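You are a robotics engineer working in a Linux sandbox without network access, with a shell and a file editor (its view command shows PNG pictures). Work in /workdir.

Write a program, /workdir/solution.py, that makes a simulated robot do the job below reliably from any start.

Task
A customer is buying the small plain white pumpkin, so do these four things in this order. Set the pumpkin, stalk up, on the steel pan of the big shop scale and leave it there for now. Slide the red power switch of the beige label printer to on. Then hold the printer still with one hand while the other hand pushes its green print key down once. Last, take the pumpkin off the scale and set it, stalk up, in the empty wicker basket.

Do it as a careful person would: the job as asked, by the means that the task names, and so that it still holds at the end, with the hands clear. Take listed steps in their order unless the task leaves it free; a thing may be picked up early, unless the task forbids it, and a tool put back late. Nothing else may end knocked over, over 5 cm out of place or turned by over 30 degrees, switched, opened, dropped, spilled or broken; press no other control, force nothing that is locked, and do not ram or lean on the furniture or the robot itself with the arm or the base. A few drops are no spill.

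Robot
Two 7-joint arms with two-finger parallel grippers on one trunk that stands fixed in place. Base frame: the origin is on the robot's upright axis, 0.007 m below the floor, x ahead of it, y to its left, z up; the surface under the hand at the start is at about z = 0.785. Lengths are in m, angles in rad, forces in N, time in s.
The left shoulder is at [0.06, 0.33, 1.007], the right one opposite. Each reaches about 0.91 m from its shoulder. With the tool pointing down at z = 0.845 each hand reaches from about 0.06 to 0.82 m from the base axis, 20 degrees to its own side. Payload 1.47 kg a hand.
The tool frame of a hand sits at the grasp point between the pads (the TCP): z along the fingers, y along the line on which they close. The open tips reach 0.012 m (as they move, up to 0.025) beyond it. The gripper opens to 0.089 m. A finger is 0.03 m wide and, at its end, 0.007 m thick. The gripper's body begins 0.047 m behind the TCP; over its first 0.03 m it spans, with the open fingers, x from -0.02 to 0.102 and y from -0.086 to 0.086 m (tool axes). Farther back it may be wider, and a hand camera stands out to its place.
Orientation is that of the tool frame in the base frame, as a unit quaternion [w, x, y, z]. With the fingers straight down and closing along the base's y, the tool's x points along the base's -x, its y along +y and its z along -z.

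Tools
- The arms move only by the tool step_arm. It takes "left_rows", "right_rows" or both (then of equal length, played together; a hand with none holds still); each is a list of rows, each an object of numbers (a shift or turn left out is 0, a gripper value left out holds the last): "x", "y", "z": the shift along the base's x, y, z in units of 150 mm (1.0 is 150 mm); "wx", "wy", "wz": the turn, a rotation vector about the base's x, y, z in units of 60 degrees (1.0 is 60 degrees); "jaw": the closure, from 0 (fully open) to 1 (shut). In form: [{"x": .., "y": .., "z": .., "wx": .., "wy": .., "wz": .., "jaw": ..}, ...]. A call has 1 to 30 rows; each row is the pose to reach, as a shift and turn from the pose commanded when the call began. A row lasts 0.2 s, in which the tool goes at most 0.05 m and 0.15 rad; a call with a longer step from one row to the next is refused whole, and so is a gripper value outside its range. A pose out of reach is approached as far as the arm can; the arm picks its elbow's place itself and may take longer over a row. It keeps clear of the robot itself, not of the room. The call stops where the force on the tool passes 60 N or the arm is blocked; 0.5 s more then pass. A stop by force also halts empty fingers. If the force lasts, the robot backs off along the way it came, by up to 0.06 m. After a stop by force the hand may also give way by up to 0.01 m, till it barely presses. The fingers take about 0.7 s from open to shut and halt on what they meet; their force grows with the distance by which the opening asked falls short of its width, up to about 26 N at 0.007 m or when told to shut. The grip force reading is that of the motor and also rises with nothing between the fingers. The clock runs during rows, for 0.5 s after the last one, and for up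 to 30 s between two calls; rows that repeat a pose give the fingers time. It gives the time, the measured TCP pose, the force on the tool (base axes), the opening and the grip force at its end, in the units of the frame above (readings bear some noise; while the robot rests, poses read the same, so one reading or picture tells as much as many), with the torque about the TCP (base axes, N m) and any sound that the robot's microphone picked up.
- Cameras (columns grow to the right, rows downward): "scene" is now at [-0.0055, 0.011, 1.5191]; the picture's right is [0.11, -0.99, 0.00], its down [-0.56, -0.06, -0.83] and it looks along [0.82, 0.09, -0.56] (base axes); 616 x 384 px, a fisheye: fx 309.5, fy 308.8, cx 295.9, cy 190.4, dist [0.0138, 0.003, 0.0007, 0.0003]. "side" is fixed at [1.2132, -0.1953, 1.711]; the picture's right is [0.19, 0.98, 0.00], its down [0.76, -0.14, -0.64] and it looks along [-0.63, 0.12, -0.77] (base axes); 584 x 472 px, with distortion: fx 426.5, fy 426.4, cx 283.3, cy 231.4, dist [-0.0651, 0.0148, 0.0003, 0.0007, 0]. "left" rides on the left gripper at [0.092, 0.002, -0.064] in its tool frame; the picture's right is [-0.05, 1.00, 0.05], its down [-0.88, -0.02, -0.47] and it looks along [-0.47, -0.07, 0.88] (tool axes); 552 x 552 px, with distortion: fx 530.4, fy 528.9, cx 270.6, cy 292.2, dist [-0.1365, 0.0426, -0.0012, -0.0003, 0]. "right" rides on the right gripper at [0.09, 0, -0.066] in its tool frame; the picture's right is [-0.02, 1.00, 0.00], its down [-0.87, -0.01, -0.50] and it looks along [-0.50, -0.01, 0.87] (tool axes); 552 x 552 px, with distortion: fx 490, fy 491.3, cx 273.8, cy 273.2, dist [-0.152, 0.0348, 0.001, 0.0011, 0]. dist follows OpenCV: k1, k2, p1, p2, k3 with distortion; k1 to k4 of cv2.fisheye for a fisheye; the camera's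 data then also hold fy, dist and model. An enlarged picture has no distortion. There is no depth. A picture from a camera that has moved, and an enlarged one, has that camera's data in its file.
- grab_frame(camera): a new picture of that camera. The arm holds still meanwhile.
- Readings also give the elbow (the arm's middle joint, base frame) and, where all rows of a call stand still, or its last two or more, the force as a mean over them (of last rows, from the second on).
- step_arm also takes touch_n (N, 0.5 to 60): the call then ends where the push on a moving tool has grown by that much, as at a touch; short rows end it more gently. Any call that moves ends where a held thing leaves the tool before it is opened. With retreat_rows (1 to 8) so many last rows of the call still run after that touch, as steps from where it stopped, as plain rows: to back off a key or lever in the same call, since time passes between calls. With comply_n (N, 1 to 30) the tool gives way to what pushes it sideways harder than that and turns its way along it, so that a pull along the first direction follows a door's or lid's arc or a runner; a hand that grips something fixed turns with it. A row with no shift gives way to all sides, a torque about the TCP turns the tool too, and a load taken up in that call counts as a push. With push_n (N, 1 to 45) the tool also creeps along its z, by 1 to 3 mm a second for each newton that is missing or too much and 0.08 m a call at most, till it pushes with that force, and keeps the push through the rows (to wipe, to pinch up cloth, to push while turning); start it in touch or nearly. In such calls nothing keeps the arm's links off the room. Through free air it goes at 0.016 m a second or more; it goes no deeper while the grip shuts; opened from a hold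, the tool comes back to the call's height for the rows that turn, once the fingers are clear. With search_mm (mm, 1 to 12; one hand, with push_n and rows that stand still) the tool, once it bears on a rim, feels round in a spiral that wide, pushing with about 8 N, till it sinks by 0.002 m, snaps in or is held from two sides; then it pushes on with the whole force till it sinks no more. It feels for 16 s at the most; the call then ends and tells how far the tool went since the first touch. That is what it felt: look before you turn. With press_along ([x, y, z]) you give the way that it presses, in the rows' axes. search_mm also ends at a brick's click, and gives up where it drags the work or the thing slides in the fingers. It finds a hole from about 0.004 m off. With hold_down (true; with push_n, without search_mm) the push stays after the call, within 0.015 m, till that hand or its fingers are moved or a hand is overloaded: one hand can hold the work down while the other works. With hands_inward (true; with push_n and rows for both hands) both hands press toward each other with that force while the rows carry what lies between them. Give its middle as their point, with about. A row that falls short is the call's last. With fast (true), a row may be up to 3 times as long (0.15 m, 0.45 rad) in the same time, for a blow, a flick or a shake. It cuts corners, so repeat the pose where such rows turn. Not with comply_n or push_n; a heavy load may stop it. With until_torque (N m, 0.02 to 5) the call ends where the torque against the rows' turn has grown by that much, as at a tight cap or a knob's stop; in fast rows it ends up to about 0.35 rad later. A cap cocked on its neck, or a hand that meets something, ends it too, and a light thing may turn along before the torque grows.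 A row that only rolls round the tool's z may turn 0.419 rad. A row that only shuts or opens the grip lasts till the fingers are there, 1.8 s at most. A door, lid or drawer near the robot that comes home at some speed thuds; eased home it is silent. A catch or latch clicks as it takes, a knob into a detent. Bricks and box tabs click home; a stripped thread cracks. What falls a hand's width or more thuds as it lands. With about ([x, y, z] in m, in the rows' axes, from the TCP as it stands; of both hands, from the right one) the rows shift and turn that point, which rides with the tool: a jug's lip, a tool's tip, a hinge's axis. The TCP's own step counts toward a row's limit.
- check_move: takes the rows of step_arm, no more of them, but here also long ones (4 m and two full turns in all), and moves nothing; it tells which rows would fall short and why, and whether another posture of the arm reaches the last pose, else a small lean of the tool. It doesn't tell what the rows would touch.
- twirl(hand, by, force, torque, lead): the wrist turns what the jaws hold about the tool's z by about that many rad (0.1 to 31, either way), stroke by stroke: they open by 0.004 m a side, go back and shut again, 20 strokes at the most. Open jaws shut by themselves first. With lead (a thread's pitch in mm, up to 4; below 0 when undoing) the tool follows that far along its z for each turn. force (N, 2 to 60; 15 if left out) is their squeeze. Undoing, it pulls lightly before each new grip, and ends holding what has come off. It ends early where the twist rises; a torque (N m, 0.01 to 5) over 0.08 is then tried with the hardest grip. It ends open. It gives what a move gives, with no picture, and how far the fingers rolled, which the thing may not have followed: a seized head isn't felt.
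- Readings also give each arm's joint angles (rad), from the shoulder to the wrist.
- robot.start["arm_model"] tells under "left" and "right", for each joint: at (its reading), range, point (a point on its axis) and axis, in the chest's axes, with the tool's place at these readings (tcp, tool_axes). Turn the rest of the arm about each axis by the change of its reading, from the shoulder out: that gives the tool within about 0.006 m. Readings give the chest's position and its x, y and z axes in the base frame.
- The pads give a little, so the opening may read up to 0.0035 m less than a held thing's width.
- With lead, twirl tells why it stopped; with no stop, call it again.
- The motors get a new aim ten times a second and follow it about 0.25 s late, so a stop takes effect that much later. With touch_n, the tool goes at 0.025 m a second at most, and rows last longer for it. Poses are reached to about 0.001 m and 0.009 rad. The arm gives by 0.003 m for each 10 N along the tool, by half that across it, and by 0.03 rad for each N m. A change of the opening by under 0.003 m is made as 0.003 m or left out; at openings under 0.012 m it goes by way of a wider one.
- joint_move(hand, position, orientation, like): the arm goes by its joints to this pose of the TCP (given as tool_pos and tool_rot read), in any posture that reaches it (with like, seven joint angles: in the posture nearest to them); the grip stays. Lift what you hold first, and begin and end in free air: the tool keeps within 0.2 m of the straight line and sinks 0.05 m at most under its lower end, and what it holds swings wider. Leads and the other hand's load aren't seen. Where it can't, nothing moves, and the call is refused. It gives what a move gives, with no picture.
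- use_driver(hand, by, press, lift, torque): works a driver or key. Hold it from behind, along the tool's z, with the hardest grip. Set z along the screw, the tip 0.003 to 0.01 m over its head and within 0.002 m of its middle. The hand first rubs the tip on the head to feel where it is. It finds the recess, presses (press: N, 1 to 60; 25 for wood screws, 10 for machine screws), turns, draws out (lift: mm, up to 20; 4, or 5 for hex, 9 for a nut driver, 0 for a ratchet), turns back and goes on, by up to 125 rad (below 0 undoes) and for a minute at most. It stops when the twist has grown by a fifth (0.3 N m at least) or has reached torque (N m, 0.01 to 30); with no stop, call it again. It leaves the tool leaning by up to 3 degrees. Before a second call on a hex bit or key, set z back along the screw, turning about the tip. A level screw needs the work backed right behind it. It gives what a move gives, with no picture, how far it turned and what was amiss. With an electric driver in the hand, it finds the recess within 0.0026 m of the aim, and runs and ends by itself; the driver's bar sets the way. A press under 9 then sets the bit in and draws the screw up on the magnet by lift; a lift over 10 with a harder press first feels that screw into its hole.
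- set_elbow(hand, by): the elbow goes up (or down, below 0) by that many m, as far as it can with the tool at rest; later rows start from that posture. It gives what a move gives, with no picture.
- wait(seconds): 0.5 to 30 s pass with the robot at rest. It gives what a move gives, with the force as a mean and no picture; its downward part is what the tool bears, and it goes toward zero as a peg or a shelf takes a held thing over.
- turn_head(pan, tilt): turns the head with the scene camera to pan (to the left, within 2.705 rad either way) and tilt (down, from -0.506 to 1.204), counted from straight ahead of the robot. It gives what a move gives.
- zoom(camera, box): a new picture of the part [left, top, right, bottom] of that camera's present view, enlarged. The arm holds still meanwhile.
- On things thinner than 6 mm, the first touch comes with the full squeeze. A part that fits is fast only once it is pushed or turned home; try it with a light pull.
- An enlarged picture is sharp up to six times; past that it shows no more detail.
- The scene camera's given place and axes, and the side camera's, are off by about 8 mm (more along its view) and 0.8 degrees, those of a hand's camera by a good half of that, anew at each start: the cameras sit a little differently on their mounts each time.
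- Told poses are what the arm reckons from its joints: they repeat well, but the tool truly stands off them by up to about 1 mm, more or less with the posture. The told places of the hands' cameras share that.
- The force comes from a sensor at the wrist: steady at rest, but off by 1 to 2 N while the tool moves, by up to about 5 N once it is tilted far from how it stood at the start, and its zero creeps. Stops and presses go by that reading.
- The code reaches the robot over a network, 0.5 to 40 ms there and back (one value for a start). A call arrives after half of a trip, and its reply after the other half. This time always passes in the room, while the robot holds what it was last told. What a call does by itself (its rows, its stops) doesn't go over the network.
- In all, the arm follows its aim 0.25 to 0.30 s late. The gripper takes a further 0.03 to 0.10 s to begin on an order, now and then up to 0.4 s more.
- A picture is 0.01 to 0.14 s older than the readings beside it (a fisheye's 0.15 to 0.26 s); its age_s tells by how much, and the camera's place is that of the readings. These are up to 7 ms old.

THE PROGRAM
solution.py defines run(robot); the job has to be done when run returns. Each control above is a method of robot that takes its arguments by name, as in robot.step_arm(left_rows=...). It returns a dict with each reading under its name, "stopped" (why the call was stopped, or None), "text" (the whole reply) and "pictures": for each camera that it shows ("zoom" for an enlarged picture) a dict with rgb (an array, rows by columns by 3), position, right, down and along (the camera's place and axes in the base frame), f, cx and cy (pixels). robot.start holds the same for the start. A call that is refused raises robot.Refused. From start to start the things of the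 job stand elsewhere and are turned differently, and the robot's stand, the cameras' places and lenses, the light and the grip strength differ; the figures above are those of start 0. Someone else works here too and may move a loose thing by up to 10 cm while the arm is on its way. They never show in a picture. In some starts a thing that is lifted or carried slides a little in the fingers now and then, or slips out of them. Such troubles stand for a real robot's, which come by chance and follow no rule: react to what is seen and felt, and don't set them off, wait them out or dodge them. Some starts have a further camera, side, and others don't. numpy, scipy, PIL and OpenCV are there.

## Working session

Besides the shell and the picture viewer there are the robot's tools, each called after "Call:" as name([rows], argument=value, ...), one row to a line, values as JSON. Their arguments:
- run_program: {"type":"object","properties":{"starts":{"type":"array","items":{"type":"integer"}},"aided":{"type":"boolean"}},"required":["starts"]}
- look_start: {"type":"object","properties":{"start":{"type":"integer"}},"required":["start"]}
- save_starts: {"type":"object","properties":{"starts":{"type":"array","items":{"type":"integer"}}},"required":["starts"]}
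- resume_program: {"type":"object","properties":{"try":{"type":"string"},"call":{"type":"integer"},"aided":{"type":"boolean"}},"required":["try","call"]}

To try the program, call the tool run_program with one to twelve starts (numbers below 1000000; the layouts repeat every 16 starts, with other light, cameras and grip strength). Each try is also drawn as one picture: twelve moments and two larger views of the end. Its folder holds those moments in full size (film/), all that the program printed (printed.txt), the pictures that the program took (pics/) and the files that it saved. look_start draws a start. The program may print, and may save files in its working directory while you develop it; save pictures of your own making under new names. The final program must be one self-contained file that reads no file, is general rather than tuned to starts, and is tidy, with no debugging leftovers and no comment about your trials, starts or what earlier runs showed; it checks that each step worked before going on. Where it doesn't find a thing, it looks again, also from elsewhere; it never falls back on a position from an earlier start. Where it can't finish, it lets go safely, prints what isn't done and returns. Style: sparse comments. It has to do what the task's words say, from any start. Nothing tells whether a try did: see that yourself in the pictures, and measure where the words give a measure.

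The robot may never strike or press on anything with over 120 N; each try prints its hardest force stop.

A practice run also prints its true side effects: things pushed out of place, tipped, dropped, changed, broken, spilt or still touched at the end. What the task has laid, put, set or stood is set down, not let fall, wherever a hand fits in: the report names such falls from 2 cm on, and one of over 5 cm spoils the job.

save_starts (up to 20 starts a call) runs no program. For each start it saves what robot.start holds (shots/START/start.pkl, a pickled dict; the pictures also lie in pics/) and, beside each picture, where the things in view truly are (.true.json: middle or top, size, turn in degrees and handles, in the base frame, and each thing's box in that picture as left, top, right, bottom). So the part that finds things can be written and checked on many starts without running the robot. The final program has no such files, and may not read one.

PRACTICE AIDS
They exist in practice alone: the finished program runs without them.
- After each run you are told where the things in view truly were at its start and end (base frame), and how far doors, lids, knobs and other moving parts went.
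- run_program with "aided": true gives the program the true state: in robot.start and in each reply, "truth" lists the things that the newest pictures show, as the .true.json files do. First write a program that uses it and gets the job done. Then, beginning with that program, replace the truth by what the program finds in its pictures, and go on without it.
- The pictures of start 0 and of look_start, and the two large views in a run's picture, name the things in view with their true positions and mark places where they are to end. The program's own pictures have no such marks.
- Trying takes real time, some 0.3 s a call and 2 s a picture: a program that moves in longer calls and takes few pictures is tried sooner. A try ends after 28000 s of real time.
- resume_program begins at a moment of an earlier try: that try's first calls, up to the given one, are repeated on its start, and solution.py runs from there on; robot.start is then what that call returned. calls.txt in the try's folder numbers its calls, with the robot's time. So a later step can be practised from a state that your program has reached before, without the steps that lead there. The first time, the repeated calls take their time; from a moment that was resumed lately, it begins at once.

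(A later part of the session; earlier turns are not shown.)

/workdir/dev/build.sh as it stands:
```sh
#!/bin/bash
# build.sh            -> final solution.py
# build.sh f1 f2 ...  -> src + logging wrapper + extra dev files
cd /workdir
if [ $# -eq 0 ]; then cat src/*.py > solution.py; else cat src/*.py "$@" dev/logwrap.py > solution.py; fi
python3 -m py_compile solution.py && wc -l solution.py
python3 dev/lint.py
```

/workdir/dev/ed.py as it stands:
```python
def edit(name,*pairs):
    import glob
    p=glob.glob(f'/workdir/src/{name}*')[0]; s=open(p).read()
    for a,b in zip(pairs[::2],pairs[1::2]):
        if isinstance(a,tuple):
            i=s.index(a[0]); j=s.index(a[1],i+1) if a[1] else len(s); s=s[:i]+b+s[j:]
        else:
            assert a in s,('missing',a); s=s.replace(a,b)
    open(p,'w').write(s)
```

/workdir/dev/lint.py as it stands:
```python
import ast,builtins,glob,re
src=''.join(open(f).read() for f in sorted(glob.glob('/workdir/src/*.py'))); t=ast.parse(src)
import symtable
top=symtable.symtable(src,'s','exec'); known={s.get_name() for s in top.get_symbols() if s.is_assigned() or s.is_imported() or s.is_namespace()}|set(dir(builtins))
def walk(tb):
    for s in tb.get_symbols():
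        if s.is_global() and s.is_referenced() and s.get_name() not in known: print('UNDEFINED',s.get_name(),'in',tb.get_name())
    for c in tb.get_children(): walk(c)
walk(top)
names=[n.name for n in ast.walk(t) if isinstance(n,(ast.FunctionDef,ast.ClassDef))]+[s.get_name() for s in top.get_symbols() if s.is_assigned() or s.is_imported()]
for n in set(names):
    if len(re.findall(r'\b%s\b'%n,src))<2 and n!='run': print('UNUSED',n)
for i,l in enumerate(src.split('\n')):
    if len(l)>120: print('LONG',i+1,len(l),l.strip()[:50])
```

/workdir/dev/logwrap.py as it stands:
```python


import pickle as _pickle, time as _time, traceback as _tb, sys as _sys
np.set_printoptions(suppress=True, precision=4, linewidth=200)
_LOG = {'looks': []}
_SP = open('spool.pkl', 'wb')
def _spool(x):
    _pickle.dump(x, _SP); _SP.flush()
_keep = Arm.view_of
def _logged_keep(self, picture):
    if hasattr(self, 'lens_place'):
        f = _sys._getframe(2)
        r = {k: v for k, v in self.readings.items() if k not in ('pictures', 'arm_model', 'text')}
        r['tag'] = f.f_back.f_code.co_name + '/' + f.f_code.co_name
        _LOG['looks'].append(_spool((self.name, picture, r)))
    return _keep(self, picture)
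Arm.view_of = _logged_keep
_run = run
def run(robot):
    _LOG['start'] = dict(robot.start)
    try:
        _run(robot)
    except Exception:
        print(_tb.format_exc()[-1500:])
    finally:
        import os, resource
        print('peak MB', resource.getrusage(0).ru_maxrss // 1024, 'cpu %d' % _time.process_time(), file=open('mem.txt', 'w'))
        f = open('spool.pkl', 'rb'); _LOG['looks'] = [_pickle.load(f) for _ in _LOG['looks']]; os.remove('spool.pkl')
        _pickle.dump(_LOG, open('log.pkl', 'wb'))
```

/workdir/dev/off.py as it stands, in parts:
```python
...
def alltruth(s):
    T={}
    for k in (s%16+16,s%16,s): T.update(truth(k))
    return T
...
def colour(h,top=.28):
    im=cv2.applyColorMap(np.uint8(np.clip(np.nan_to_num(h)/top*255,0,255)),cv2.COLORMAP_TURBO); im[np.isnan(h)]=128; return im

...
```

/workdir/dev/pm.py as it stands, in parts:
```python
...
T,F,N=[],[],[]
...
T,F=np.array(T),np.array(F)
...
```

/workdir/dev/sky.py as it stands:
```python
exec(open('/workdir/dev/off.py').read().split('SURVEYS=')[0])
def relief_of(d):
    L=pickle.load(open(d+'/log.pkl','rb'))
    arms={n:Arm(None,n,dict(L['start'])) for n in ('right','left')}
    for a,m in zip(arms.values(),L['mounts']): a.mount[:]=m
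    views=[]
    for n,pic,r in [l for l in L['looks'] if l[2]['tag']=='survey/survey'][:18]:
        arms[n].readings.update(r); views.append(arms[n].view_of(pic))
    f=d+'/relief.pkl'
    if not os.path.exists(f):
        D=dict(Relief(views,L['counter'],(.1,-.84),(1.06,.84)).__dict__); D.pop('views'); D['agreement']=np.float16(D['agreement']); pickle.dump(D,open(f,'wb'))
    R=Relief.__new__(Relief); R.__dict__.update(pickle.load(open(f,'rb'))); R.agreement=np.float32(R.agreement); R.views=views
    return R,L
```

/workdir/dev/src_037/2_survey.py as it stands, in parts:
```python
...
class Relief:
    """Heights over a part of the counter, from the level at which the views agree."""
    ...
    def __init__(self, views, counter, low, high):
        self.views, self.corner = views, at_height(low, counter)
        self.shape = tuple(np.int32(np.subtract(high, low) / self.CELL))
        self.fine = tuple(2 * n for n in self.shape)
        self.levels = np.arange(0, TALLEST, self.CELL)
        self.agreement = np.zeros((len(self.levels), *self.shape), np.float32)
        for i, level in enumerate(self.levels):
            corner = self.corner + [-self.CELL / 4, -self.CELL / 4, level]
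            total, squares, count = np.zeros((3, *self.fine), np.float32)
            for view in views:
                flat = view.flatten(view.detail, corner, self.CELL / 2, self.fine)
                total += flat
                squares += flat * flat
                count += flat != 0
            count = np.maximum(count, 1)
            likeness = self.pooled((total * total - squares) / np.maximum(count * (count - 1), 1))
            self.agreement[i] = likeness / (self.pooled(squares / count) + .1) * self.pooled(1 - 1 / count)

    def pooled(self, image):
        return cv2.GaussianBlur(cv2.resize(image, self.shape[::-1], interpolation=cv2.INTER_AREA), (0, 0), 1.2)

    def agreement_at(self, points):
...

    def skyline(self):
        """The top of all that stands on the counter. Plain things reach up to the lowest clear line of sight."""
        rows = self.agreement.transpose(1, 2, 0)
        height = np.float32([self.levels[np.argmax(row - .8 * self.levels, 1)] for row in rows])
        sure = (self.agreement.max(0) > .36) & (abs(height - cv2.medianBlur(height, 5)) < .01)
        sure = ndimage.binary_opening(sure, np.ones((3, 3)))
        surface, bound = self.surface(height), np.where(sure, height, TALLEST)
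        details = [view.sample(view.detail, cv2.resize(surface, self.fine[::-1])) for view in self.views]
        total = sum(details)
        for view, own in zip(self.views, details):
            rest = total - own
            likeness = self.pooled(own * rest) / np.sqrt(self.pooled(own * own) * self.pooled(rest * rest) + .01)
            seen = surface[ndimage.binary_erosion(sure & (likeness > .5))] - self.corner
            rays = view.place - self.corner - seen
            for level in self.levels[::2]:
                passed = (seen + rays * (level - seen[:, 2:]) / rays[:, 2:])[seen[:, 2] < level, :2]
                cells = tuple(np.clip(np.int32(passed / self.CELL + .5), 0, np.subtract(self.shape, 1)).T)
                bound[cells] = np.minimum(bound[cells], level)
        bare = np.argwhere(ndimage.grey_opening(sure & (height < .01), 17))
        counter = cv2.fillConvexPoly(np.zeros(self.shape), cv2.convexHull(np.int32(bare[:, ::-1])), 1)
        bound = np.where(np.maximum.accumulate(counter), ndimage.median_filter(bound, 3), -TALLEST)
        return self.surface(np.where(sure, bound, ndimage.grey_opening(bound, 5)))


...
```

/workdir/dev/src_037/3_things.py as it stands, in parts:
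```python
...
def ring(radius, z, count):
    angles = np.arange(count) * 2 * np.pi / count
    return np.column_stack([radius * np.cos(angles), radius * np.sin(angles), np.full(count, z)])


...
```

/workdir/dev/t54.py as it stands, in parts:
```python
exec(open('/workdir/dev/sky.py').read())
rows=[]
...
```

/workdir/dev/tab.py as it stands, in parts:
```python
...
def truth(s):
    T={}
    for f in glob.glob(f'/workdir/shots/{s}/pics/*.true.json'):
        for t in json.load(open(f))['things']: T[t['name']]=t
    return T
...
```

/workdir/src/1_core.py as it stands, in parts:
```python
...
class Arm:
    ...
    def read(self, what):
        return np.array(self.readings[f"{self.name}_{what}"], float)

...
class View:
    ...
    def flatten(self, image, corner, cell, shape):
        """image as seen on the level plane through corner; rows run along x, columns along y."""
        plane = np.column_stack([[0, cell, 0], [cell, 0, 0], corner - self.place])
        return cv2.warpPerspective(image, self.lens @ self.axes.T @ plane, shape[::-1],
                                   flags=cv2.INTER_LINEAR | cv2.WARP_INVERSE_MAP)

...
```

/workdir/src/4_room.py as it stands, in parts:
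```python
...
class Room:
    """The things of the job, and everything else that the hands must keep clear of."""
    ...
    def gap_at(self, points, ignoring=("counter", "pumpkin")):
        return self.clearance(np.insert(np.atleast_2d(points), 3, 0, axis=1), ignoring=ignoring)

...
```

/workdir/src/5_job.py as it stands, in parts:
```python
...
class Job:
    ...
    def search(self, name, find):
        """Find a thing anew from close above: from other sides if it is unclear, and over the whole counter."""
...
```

View /workdir/dev/m.png

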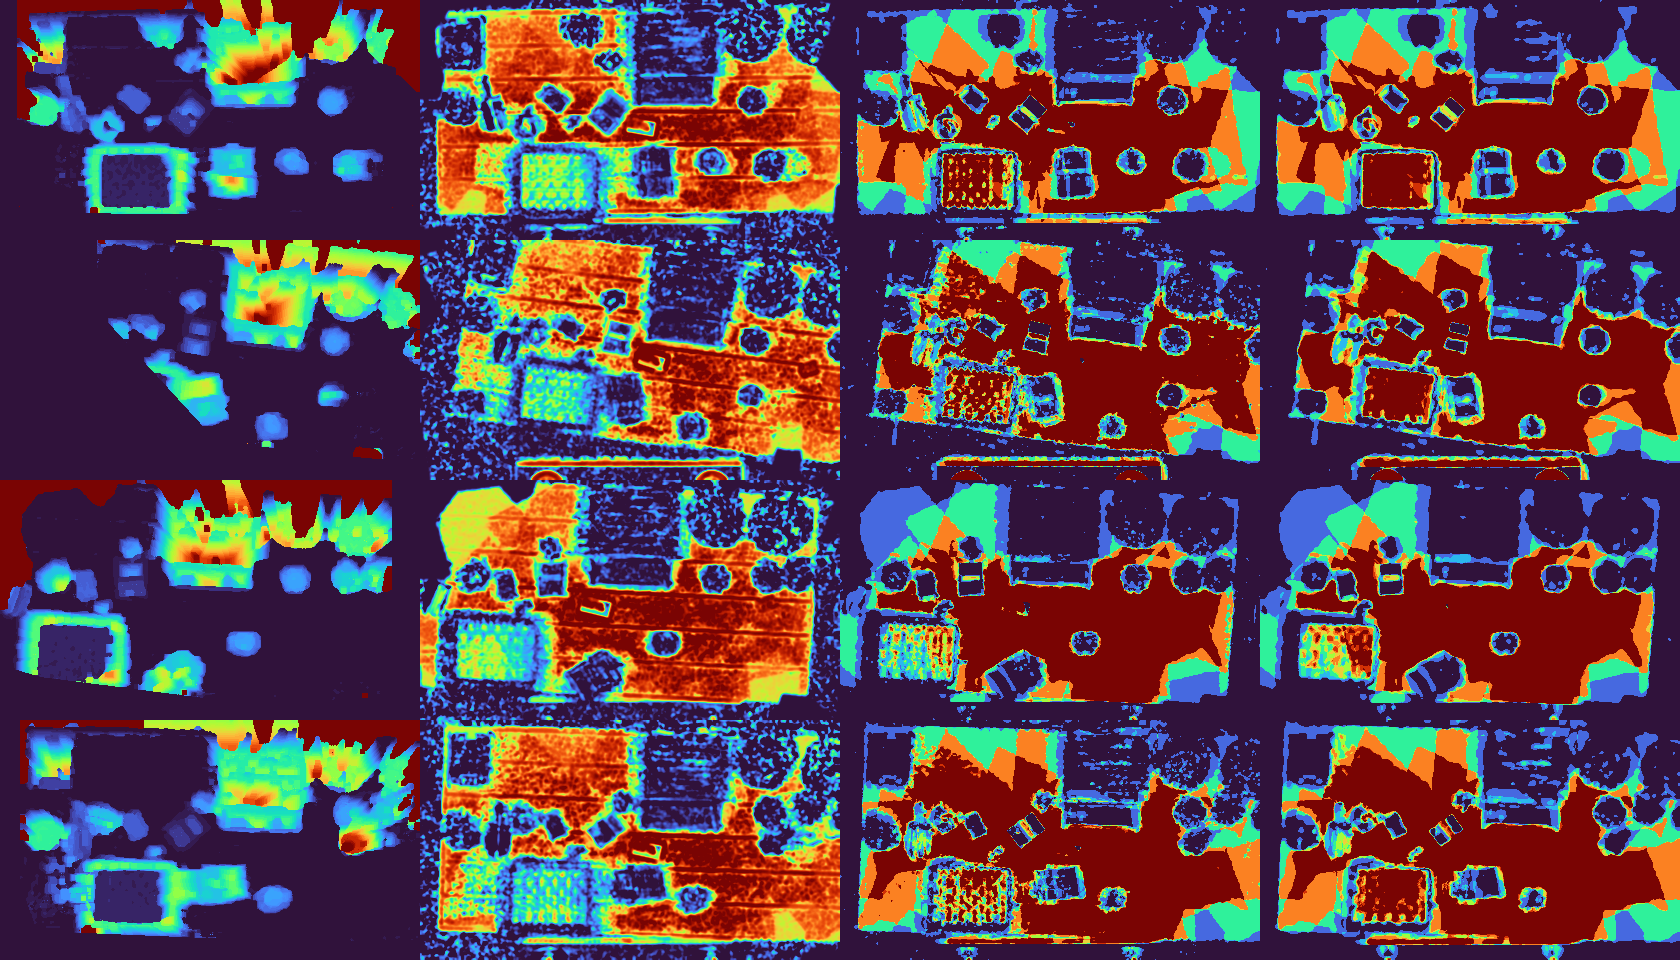

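```bash
cd /workdir/dev && python3 - <<'E'
from ed import edit
edit('2', '''    def pooled(self, image):
        return cv2.GaussianBlur(cv2.resize(image, self.shape[::-1], interpolation=cv2.INTER_AREA), (0, 0), 1.2)
''','''    def pooled(self, image, blur=1.2):
        return cv2.GaussianBlur(cv2.resize(image, self.shape[::-1], interpolation=cv2.INTER_AREA), (0, 0), blur)
''', '''            corner = self.corner + [-self.CELL / 4, -self.CELL / 4, level]
            total, squares, count = np.zeros((3, *self.fine), np.float32)
            for view in views:
                flat = view.flatten(view.detail, corner, self.CELL / 2, self.fine)
''', '''            total, squares, count = np.zeros((3, *self.fine), np.float32)
            for flat in self.flats(level):
''', '''    def pooled(self''', '''    def flats(self, level):
        corner = self.corner + [-self.CELL / 4, -self.CELL / 4, level]
        return (view.flatten(view.detail, corner, self.CELL / 2, self.fine) for view in self.views)

    def pooled(self''', '''    def skyline(self):
''', '''    def counter_votes(self):
        """How many pairs of views show the same at the counter's level."""
        flats = [(flat, np.sqrt(self.pooled(flat * flat, 2) + .05)) for flat in self.flats(0)]
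        return sum(self.pooled(a * b, 2) > .5 * m * n for (a, m), (b, n) in itertools.combinations(flats, 2))

    def skyline(self):
''', '''        sure = ndimage.binary_opening(sure, np.ones((3, 3)))
''', '''        votes = self.counter_votes()
        bare = ndimage.binary_erosion(votes >= 6, iterations=2)
        sure, height = ndimage.binary_opening(sure | bare, np.ones((3, 3))), height * ~bare
''', '''        bare = np.argwhere(ndimage.grey_opening(sure & (height < .01), 17))
        counter = cv2.fillConvexPoly(np.zeros(self.shape), cv2.convexHull(np.int32(bare[:, ::-1])), 1)
''', '''        corners = cv2.convexHull(np.int32(np.argwhere(ndimage.grey_opening(votes > 0, 13))[:, ::-1]))
        counter = cv2.fillConvexPoly(np.zeros(self.shape), corners, 1)
''')
E
cd /workdir; cat > dev/t55.py <<'E'
exec(open('/workdir/dev/sky.py').read())
ims=[]
for d in sys.argv[2:]:
    R,L=relief_of(d)
    D=L['plans'][0][0]
    th={k:(Pumpkin if k=='pumpkin' else Thing)(**t) for k,t in D['things'].items() if k!='counter'}
    room=Room(R,**th); h=(room.free==0).sum(2)*room.voxel
    new=cv2.resize(colour(h[::-1,::-1],.3),None,fx=2,fy=2,interpolation=0); old=cv2.imread(d+'/sky.png')[:,420:]
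    im=np.hstack([old,new[:old.shape[0]]]) if sys.argv[1]=='2' else cv2.resize(new,(280,160))
    cv2.putText(im,d.split('start')[-1]+' L%d'%(int(d.split('start')[-1])%16),(3,im.shape[0]-5),0,.4,(255,255,255)); ims.append(im)
n=int(sys.argv[1]); ims+=[ims[0]*0]*(-len(ims)%n)
cv2.imwrite('/workdir/dev/m.png',np.vstack([np.hstack(ims[i:i+n]) for i in range(0,len(ims),n)]))
E
time python3 dev/t55.py 2 runs/036_start120416 runs/037_start878523 runs/037_start657033 runs/037_start601007 runs/037_start515374 runs/037_start136652 runs/036_start678900 runs/037_start357735
```

```text
real	0m28.864s
user	0m39.433s
sys	0m2.636s
```

View /workdir/dev/m.png

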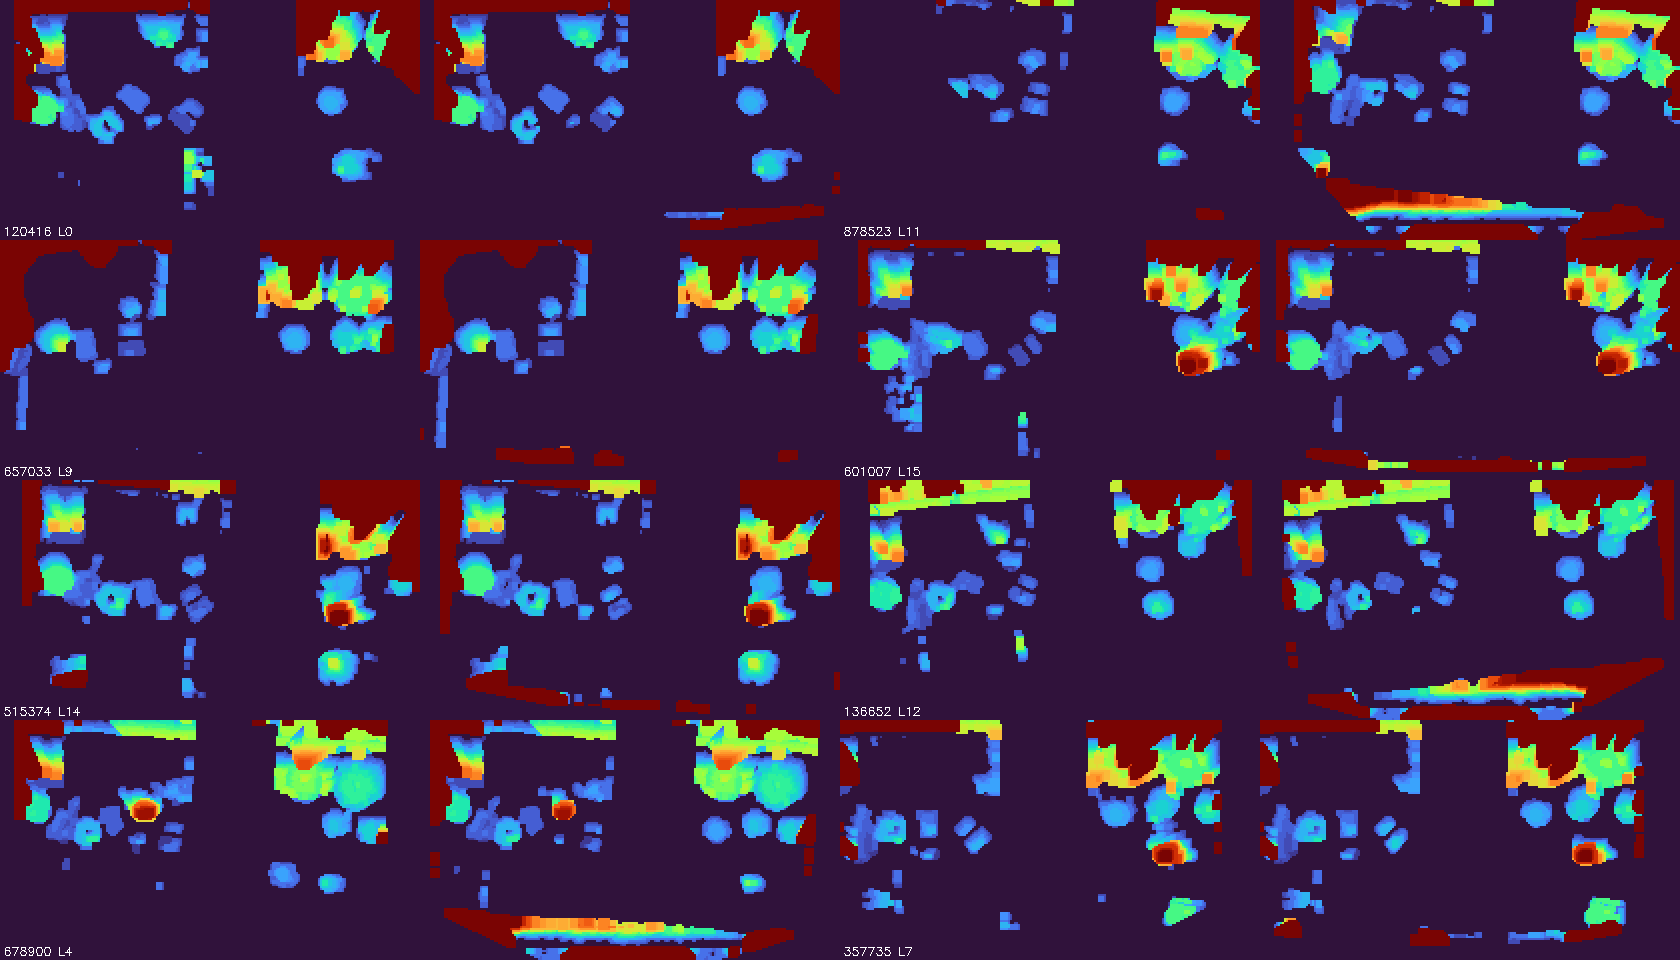

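```bash
cd /workdir/dev && python3 - <<'E'
from ed import edit
edit('2', '''        corners = cv2.convexHull(np.int32(np.argwhere(ndimage.grey_opening(votes > 0, 13))[:, ::-1]))
        counter = cv2.fillConvexPoly(np.zeros(self.shape), corners, 1)
''', '''        stretches = np.argwhere(ndimage.grey_opening(sure & (height < .01), 17))
        counter = cv2.fillConvexPoly(np.zeros(self.shape), cv2.convexHull(np.int32(stretches[:, ::-1])), 1)
''', '''    def counter_votes(self):
        """How many pairs of views show the same at the counter's level."""
''', '''    def bare_counter(self):
        """Where several views show the same at the counter's level, whatever hides it from the others."""
''', '''        return sum(self.pooled(a * b, 2) > .5 * m * n for (a, m), (b, n) in itertools.combinations(flats, 2))
''', '''        votes = sum(self.pooled(a * b, 2) > .5 * m * n for (a, m), (b, n) in itertools.combinations(flats, 2))
        return ndimage.binary_erosion(votes >= 6, iterations=2) | ndimage.binary_erosion(votes >= 3, iterations=4)
''', '''        votes = self.counter_votes()
        bare = ndimage.binary_erosion(votes >= 6, iterations=2)
''', '''        bare = self.bare_counter()
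''')
E
cd /workdir; time python3 dev/t55.py 6 runs/03[5-7]_* runs/034_start{654752,557385,777431,835412}
```

```text
real	2m40.033s
user	3m45.726s
sys	0m15.540s
```

View /workdir/dev/m.png

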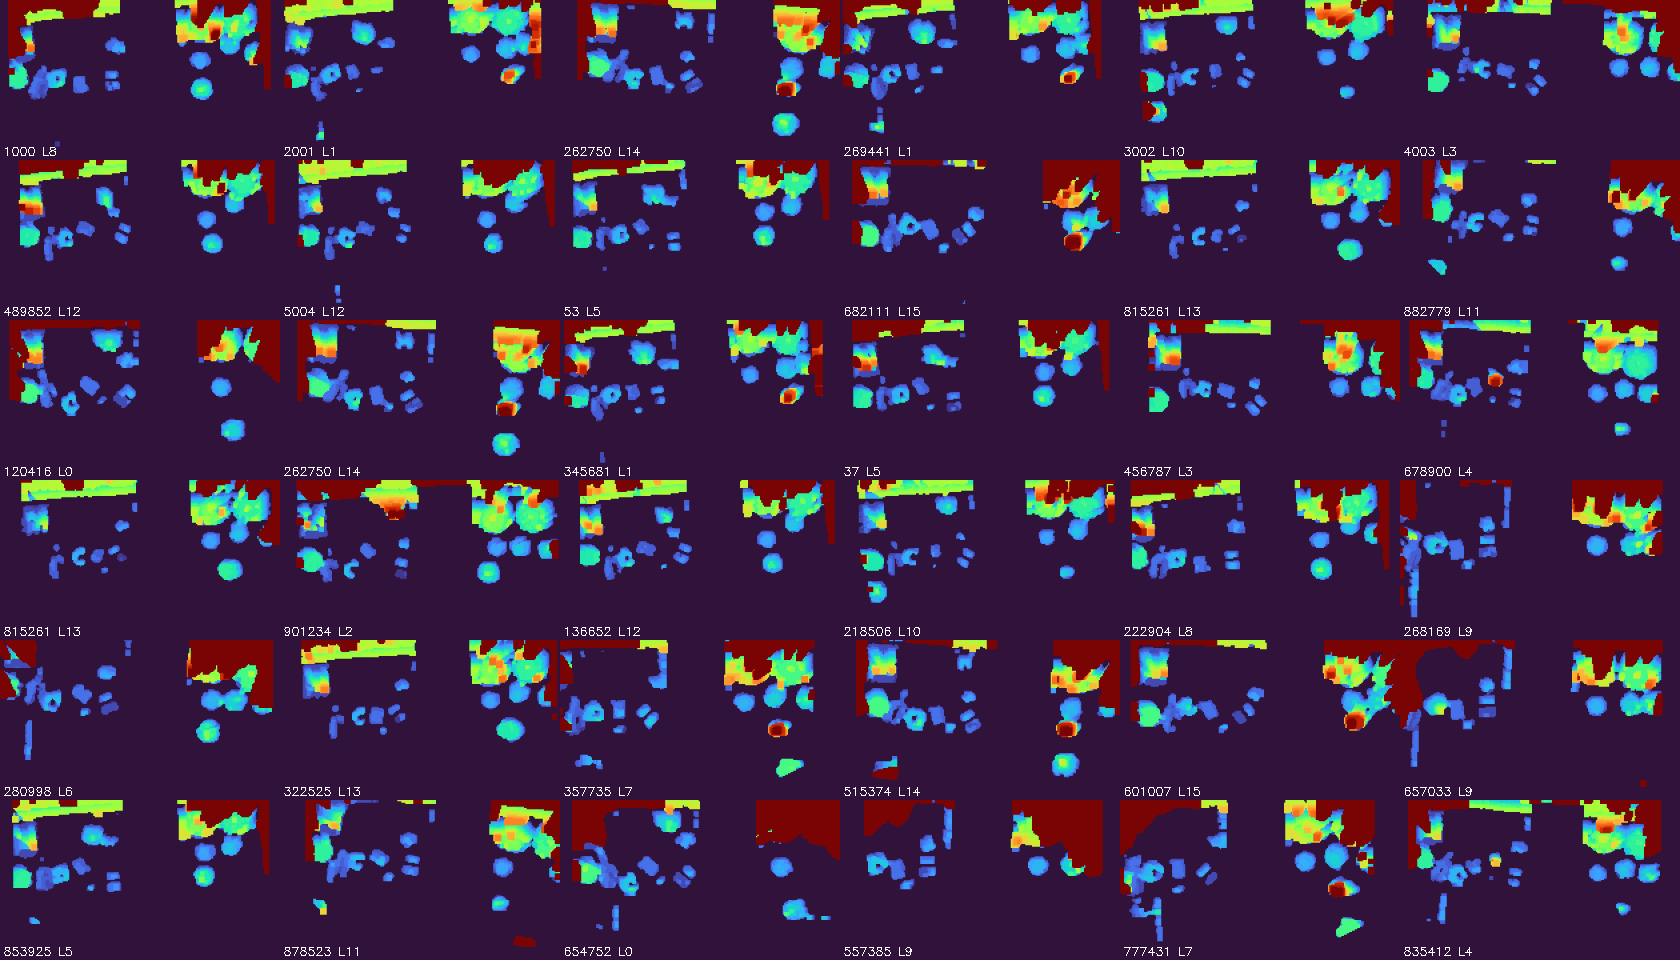

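```bash
cd /workdir; cat dev/tab.py | head -20; cat > dev/t56.py <<'E'
exec(open('/workdir/dev/sky.py').read())
newsky=Relief.skyline
ns=dict(globals()); exec(open('/workdir/dev/src_037/2_survey.py').read(),ns); oldsky=ns['Relief'].skyline
for d in sys.argv[1:]:
    R,L=relief_of(d); T=alltruth(int(d.split('start')[-1])%16)
    D=L['plans'][0][0]
    th={k:(Pumpkin if k=='pumpkin' else Thing)(**t) for k,t in D['things'].items() if k!='counter'}
    rooms=[]
    for f in (oldsky,newsky): Relief.skyline=f; rooms.append(Room(R,**th))
    out=[]
    for n,t in T.items():
        n0=n if isinstance(n,str) else n[0]
        if not re.search('flask cup|stamp|seed tub|squash|mug',n0): continue
        c,s=np.array(t['middle']),np.array(t['size'])
        if re.search('squash',n0): pts=c+np.vstack([ring(min(s[:2])/2*.95,0,24),ring(min(s[:2])/2*.6,s[2]*.25,24)])
        elif 'stamp' in n0: pts=c+ring(.008,s[2]/2,12)
        else: pts=c+ring(min(s[:2])/2,s[2]/2,24)
        out.append('%s %s'%(n0.split()[0][:6],'/'.join('%d'%(1000*max(r.gap_at(p,ignoring=r.things) for p in pts)) for r in rooms)))
    print(d[5:],int(d.split('start')[-1])%16,*out,sep='  ')
E
time python3 dev/t56.py runs/03[5-7]_*
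```

```text
import json,glob,pickle,sys
import numpy as np
def truth(s):
    T={}
    for f in glob.glob(f'/workdir/shots/{s}/pics/*.true.json'):
        for t in json.load(open(f))['things']: T[t['name']]=t
    return T
if __name__=='__main__':
  for s in map(int,sys.argv[1:]):
    T=truth(s); d=pickle.load(open(f'/workdir/shots/{s}/start.pkl','rb'))
    print('==',s,'L',d['left_tool_pos'],d['left_tool_rot'],'R',d['right_tool_pos'],d['right_tool_rot'],d['head pan, tilt'],list(d['pictures']), d['chest position'])
    for n in ['white pumpkin','shop scale pan','label printer','power switch of the label printer','print key','wicker basket','basket']:
        t=T.get(n)
        if t: print('  ',n[:14],{k:v for k,v in t.items() if k not in('name','box','moves')})
    print('   others',[n for n in T if n not in ['white pumpkin','shop scale pan','label printer','power switch of the label printer','print key','wicker basket','basket']])Traceback (most recent call last):
  File "/workdir/dev/t56.py", line 14, in <module>
    c,s=np.array(t['middle']),np.array(t['size'])
                 ~^^^^^^^^^^
KeyError: 'middle'

real	0m3.713s
user	0m3.862s
sys	0m0.336s
```

```bash
cd /workdir; python3 - <<'E'
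import sys; sys.path.insert(0,'dev')
from tab import truth
T=truth(4)
for n in ('flask cup','vacuum flask','rubber stamp'): print(T.get(n))
E
```

```text
{'name': 'flask cup', 'centre': [0.525, -0.439, 0.926], 'size': [0.068, 0.067, 0.061], 'yaw': -140.0, 'tilt': 0, 'foot_top_z': [0.896, 0.957]}
None
{'name': 'rubber stamp', 'centre': [0.567, 0.281, 0.748], 'size': [0.057, 0.029, 0.072], 'yaw': -13.0, 'tilt': 0, 'foot_top_z': [0.712, 0.784], 'handles': [[0.567, 0.281, 0.768]], 'box': [385, 309, 434, 382]}
```

```bash
cd /workdir; sed -i "s/t\['middle'\]/t['centre']/; s/^        if re.search('squash',n0)/        if 'flask' in n0 and d.endswith('678900'): c[:2]=.685,.256\n&/" dev/t56.py; time python3 dev/t56.py runs/03[5-7]_*
```

```text
035_start1000  8  rubber 12/73  enamel 13/13
035_start2001  1  rubber 16/13
035_start262750  14  flask 8/8  onion 11/11  rubber 20/20
035_start269441  1  rubber 18/16
035_start3002  10  rubber 24/44  stripe 8/8
035_start4003  3  rubber 13/13
035_start489852  12  rubber 14/108  enamel 12/19
035_start5004  12  rubber 13/109  enamel 10/18
035_start53  5  rubber 18/19  onion 9/9
035_start682111  15  rubber 16/16
035_start815261  13  rubber 29/29
035_start882779  11  rubber 20/26
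036_start120416  0  rubber 17/17
036_start262750  14  flask 9/9  onion 12/11  rubber 20/17
036_start345681  1  rubber 17/17
036_start37  5  rubber 17/17  onion 12/7
036_start456787  3  rubber 14/14
036_start678900  4  flask 8/13  rubber 17/17
036_start815261  13  rubber 29/29
036_start901234  2  onion 9/9  stripe 10/10  acorn 13/13  flask 21/21
037_start136652  12  rubber 14/14  enamel 11/15
037_start218506  10  rubber 20/27  stripe 7/8
037_start222904  8  rubber 11/56  enamel 12/12
037_start268169  9  rubber 25/25
037_start280998  6
037_start322525  13  rubber 17/22
037_start357735  7  flask 13/13
037_start515374  14  flask 9/9  onion 11/11  rubber 16/16
037_start601007  15  rubber 21/21
037_start657033  9  rubber 31/26
037_start853925  5  rubber 11/11  onion 7/10
037_start878523  11  rubber 19/21
real	1m42.420s
user	1m48.704s
sys	0m4.755s
```

```bash
cd /workdir; cat > dev/t57.py <<'E'
exec(open('/workdir/dev/sky.py').read())
def mk(blur,th,share,it):
    def bare_counter(self):
        flats = [(flat, np.sqrt(self.pooled(flat * flat, blur) + .05)) for flat in self.flats(0)]
        votes = sum(self.pooled(a * b, blur) > th * m * n for (a, m), (b, n) in itertools.combinations(flats, 2))
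        count = sum(n > .25 for _, n in flats)
        return ndimage.minimum_filter(votes > np.maximum(share*count,2), it)
    return bare_counter
V=[(1.2,2,.7,5),(1.2,.6,.7,5),(1.2,.6,.7,7),(1.2,.5,.7,7),(2,.6,.7,7),(1.2,.6,.9,7)]
for d in sys.argv[1:]:
    R,L=relief_of(d); T=alltruth(int(d.split('start')[-1])%16)
    D=L['plans'][0][0]
    th={k:(Pumpkin if k=='pumpkin' else Thing)(**t) for k,t in D['things'].items() if k!='counter'}
    out=[]
    for v in V:
        Relief.bare_counter=mk(*v); r=Room(R,**th)
        t=T.get('rubber stamp'); c,s=np.array(t['centre']),np.array(t['size'])
        g=r.gap_at(c+[0,0,s[2]/2],ignoring=r.things)
        h=(r.free==0).sum(2)*r.voxel; P=r.top[::2,::2]; b=th['basket'].foot
        m=(abs(P[...,0]-b[0])<.11)&(P[...,1]<b[1])&(P[...,1]>b[1]-.45)
        left=P[...,1][P[...,2]>r.counter-.1].max()
        out.append('%3d %4.1f %.2f'%(1000*g,h[m].sum(),left))
    print('%-16s %2d'%(d[5:],int(d.split('start')[-1])%16),*out,sep=' | ')
E
time python3 dev/t57.py runs/035_start{1000,3002,489852,5004,815261,882779,2001,682111} runs/036_start{120416,262750} runs/037_start{222904,878523,601007,136652,515374,218506}
```

```text
035_start1000     8 |  10  0.0 0.78 |  10  0.0 0.78 |  10  0.0 0.78 |  10  0.0 0.78 |  10  0.0 0.78 |  10  0.0 0.78
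035_start3002    10 |  24  0.0 0.67 |  24  0.0 0.67 |  24  0.0 0.67 |  26  0.0 0.67 |  24  0.0 0.67 |  24  0.0 0.67
035_start489852  12 |  11  7.2 0.71 |  11  2.4 0.71 |  11  6.7 0.71 |  11  1.2 0.71 |  11  2.6 0.71 |  11  7.1 0.71
035_start5004    12 |   9  6.2 0.72 |   9  0.2 0.72 |   9  1.3 0.72 |   9  0.5 0.72 |   9  1.8 0.72 |   9  2.3 0.72
035_start815261  13 |  26  0.7 0.70 |  19  0.0 0.70 |  26  0.0 0.70 |  26  0.0 0.70 |  26  0.0 0.70 |  26  0.0 0.70
035_start882779  11 |  20  0.5 0.69 |  12  0.0 0.69 |  12  0.0 0.69 |  12  0.0 0.69 |  12  0.5 0.69 |  12  0.5 0.69
035_start2001     1 |  11  4.1 0.80 |   9  0.0 0.80 |   9  1.0 0.80 |   9  0.0 0.80 |   9  1.4 0.80 |   9  3.9 0.80
035_start682111  15 |  16  1.3 0.75 |  16  0.0 0.75 |  16  0.0 0.75 |  16  0.0 0.75 |  16  1.0 0.75 |  16  1.3 0.75
036_start120416   0 |  15  9.2 0.77 |  15  0.3 0.77 |  15  2.4 0.77 |  15  1.0 0.77 |  15  3.9 0.77 |  15  5.5 0.77
036_start262750  14 |  17  2.0 0.72 |  17  0.4 0.72 |  17  0.7 0.72 |  17  0.5 0.72 |  17  1.1 0.72 |  17  1.1 0.72
037_start222904   8 |  10  0.0 0.76 |  10  0.0 0.76 |  10  0.0 0.76 |  10  0.0 0.76 |  10  0.0 0.76 |  10  0.0 0.76
037_start878523  11 |  15  0.0 0.45 |  15  0.0 0.66 |  15  0.0 0.66 |  15  0.0 0.66 |  15  1.3 0.66 |  15  1.3 0.66
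037_start601007  15 |  17  3.2 0.75 |  17  0.0 0.76 |  17  0.3 0.75 |  17  0.0 0.75 |  17  0.7 0.75 |  17  2.9 0.75
037_start136652  12 |  10  8.1 0.71 |  10  2.5 0.71 |  10  5.1 0.71 |  10  2.4 0.71 |  10  5.5 0.71 |  10  7.5 0.71
037_start515374  14 |  16  4.3 0.73 |  16  0.0 0.73 |  16  0.6 0.73 |  16  0.5 0.73 |  16  1.0 0.73 |  16  1.2 0.73
037_start218506  10 |  17  0.0 0.62 |  17  0.0 0.71 |  17  0.0 0.64 |  19  0.0 0.71 |  17  0.0 0.66 |  17  0.0 0.62
real	2m29.554s
user	2m39.443s
sys	0m7.149s
```

```bash
cd /workdir/dev && python3 - <<'E'
from ed import edit
edit('2', '''        flats = [(flat, np.sqrt(self.pooled(flat * flat, 2) + .05)) for flat in self.flats(0)]
        votes = sum(self.pooled(a * b, 2) > .5 * m * n for (a, m), (b, n) in itertools.combinations(flats, 2))
        return ndimage.binary_erosion(votes >= 6, iterations=2) | ndimage.binary_erosion(votes >= 3, iterations=4)
''', '''        flats = [(flat, np.sqrt(self.pooled(flat * flat) + .05)) for flat in self.flats(0)]
        votes = sum(self.pooled(a * b) > .6 * m * n for (a, m), (b, n) in itertools.combinations(flats, 2))
        return ndimage.minimum_filter(votes > np.maximum(2, .7 * sum(norm > .25 for _, norm in flats)), 5)
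''', '''    def pooled(self, image, blur=1.2):
        return cv2.GaussianBlur(cv2.resize(image, self.shape[::-1], interpolation=cv2.INTER_AREA), (0, 0), blur)
''','''    def pooled(self, image):
        return cv2.GaussianBlur(cv2.resize(image, self.shape[::-1], interpolation=cv2.INTER_AREA), (0, 0), 1.2)
''')
E
cd /workdir; python3 dev/t56.py runs/03[67]_* runs/035_start{1000,489852,5004}; dev/build.sh dev/trace.py; python3 - <<'E'
import random
random.seed(78)
print([random.randrange(1000,62000)*16+k for k in (0,1,2,3,4,5,6,7,10,11,12,15)])
E
```

```text
036_start120416  0  rubber 17/17
036_start262750  14  flask 9/9  onion 12/11  rubber 20/20
036_start345681  1  rubber 17/17
036_start37  5  rubber 17/17  onion 12/7
036_start456787  3  rubber 14/14
036_start678900  4  flask 8/8  rubber 17/17
036_start815261  13  rubber 29/29
036_start901234  2  onion 9/9  stripe 10/10  acorn 13/13  flask 21/21
037_start136652  12  rubber 14/14  enamel 11/11
037_start218506  10  rubber 20/20  stripe 7/7
037_start222904  8  rubber 11/12  enamel 12/12
037_start268169  9  rubber 25/25
037_start280998  6
037_start322525  13  rubber 17/17
037_start357735  7  flask 13/13
037_start515374  14  flask 9/9  onion 11/11  rubber 16/16
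037_start601007  15  rubber 21/21
037_start657033  9  rubber 31/31
037_start853925  5  rubber 11/11  onion 7/7
037_start878523  11  rubber 19/19
035_start1000  8  rubber 12/12  enamel 13/13
035_start489852  12  rubber 14/14  enamel 12/13
035_start5004  12  rubber 13/13  enamel 10/10
1637 solution.py
[870032, 212769, 116674, 330787, 985300, 713093, 781894, 929943, 285850, 795515, 464252, 960047]
```

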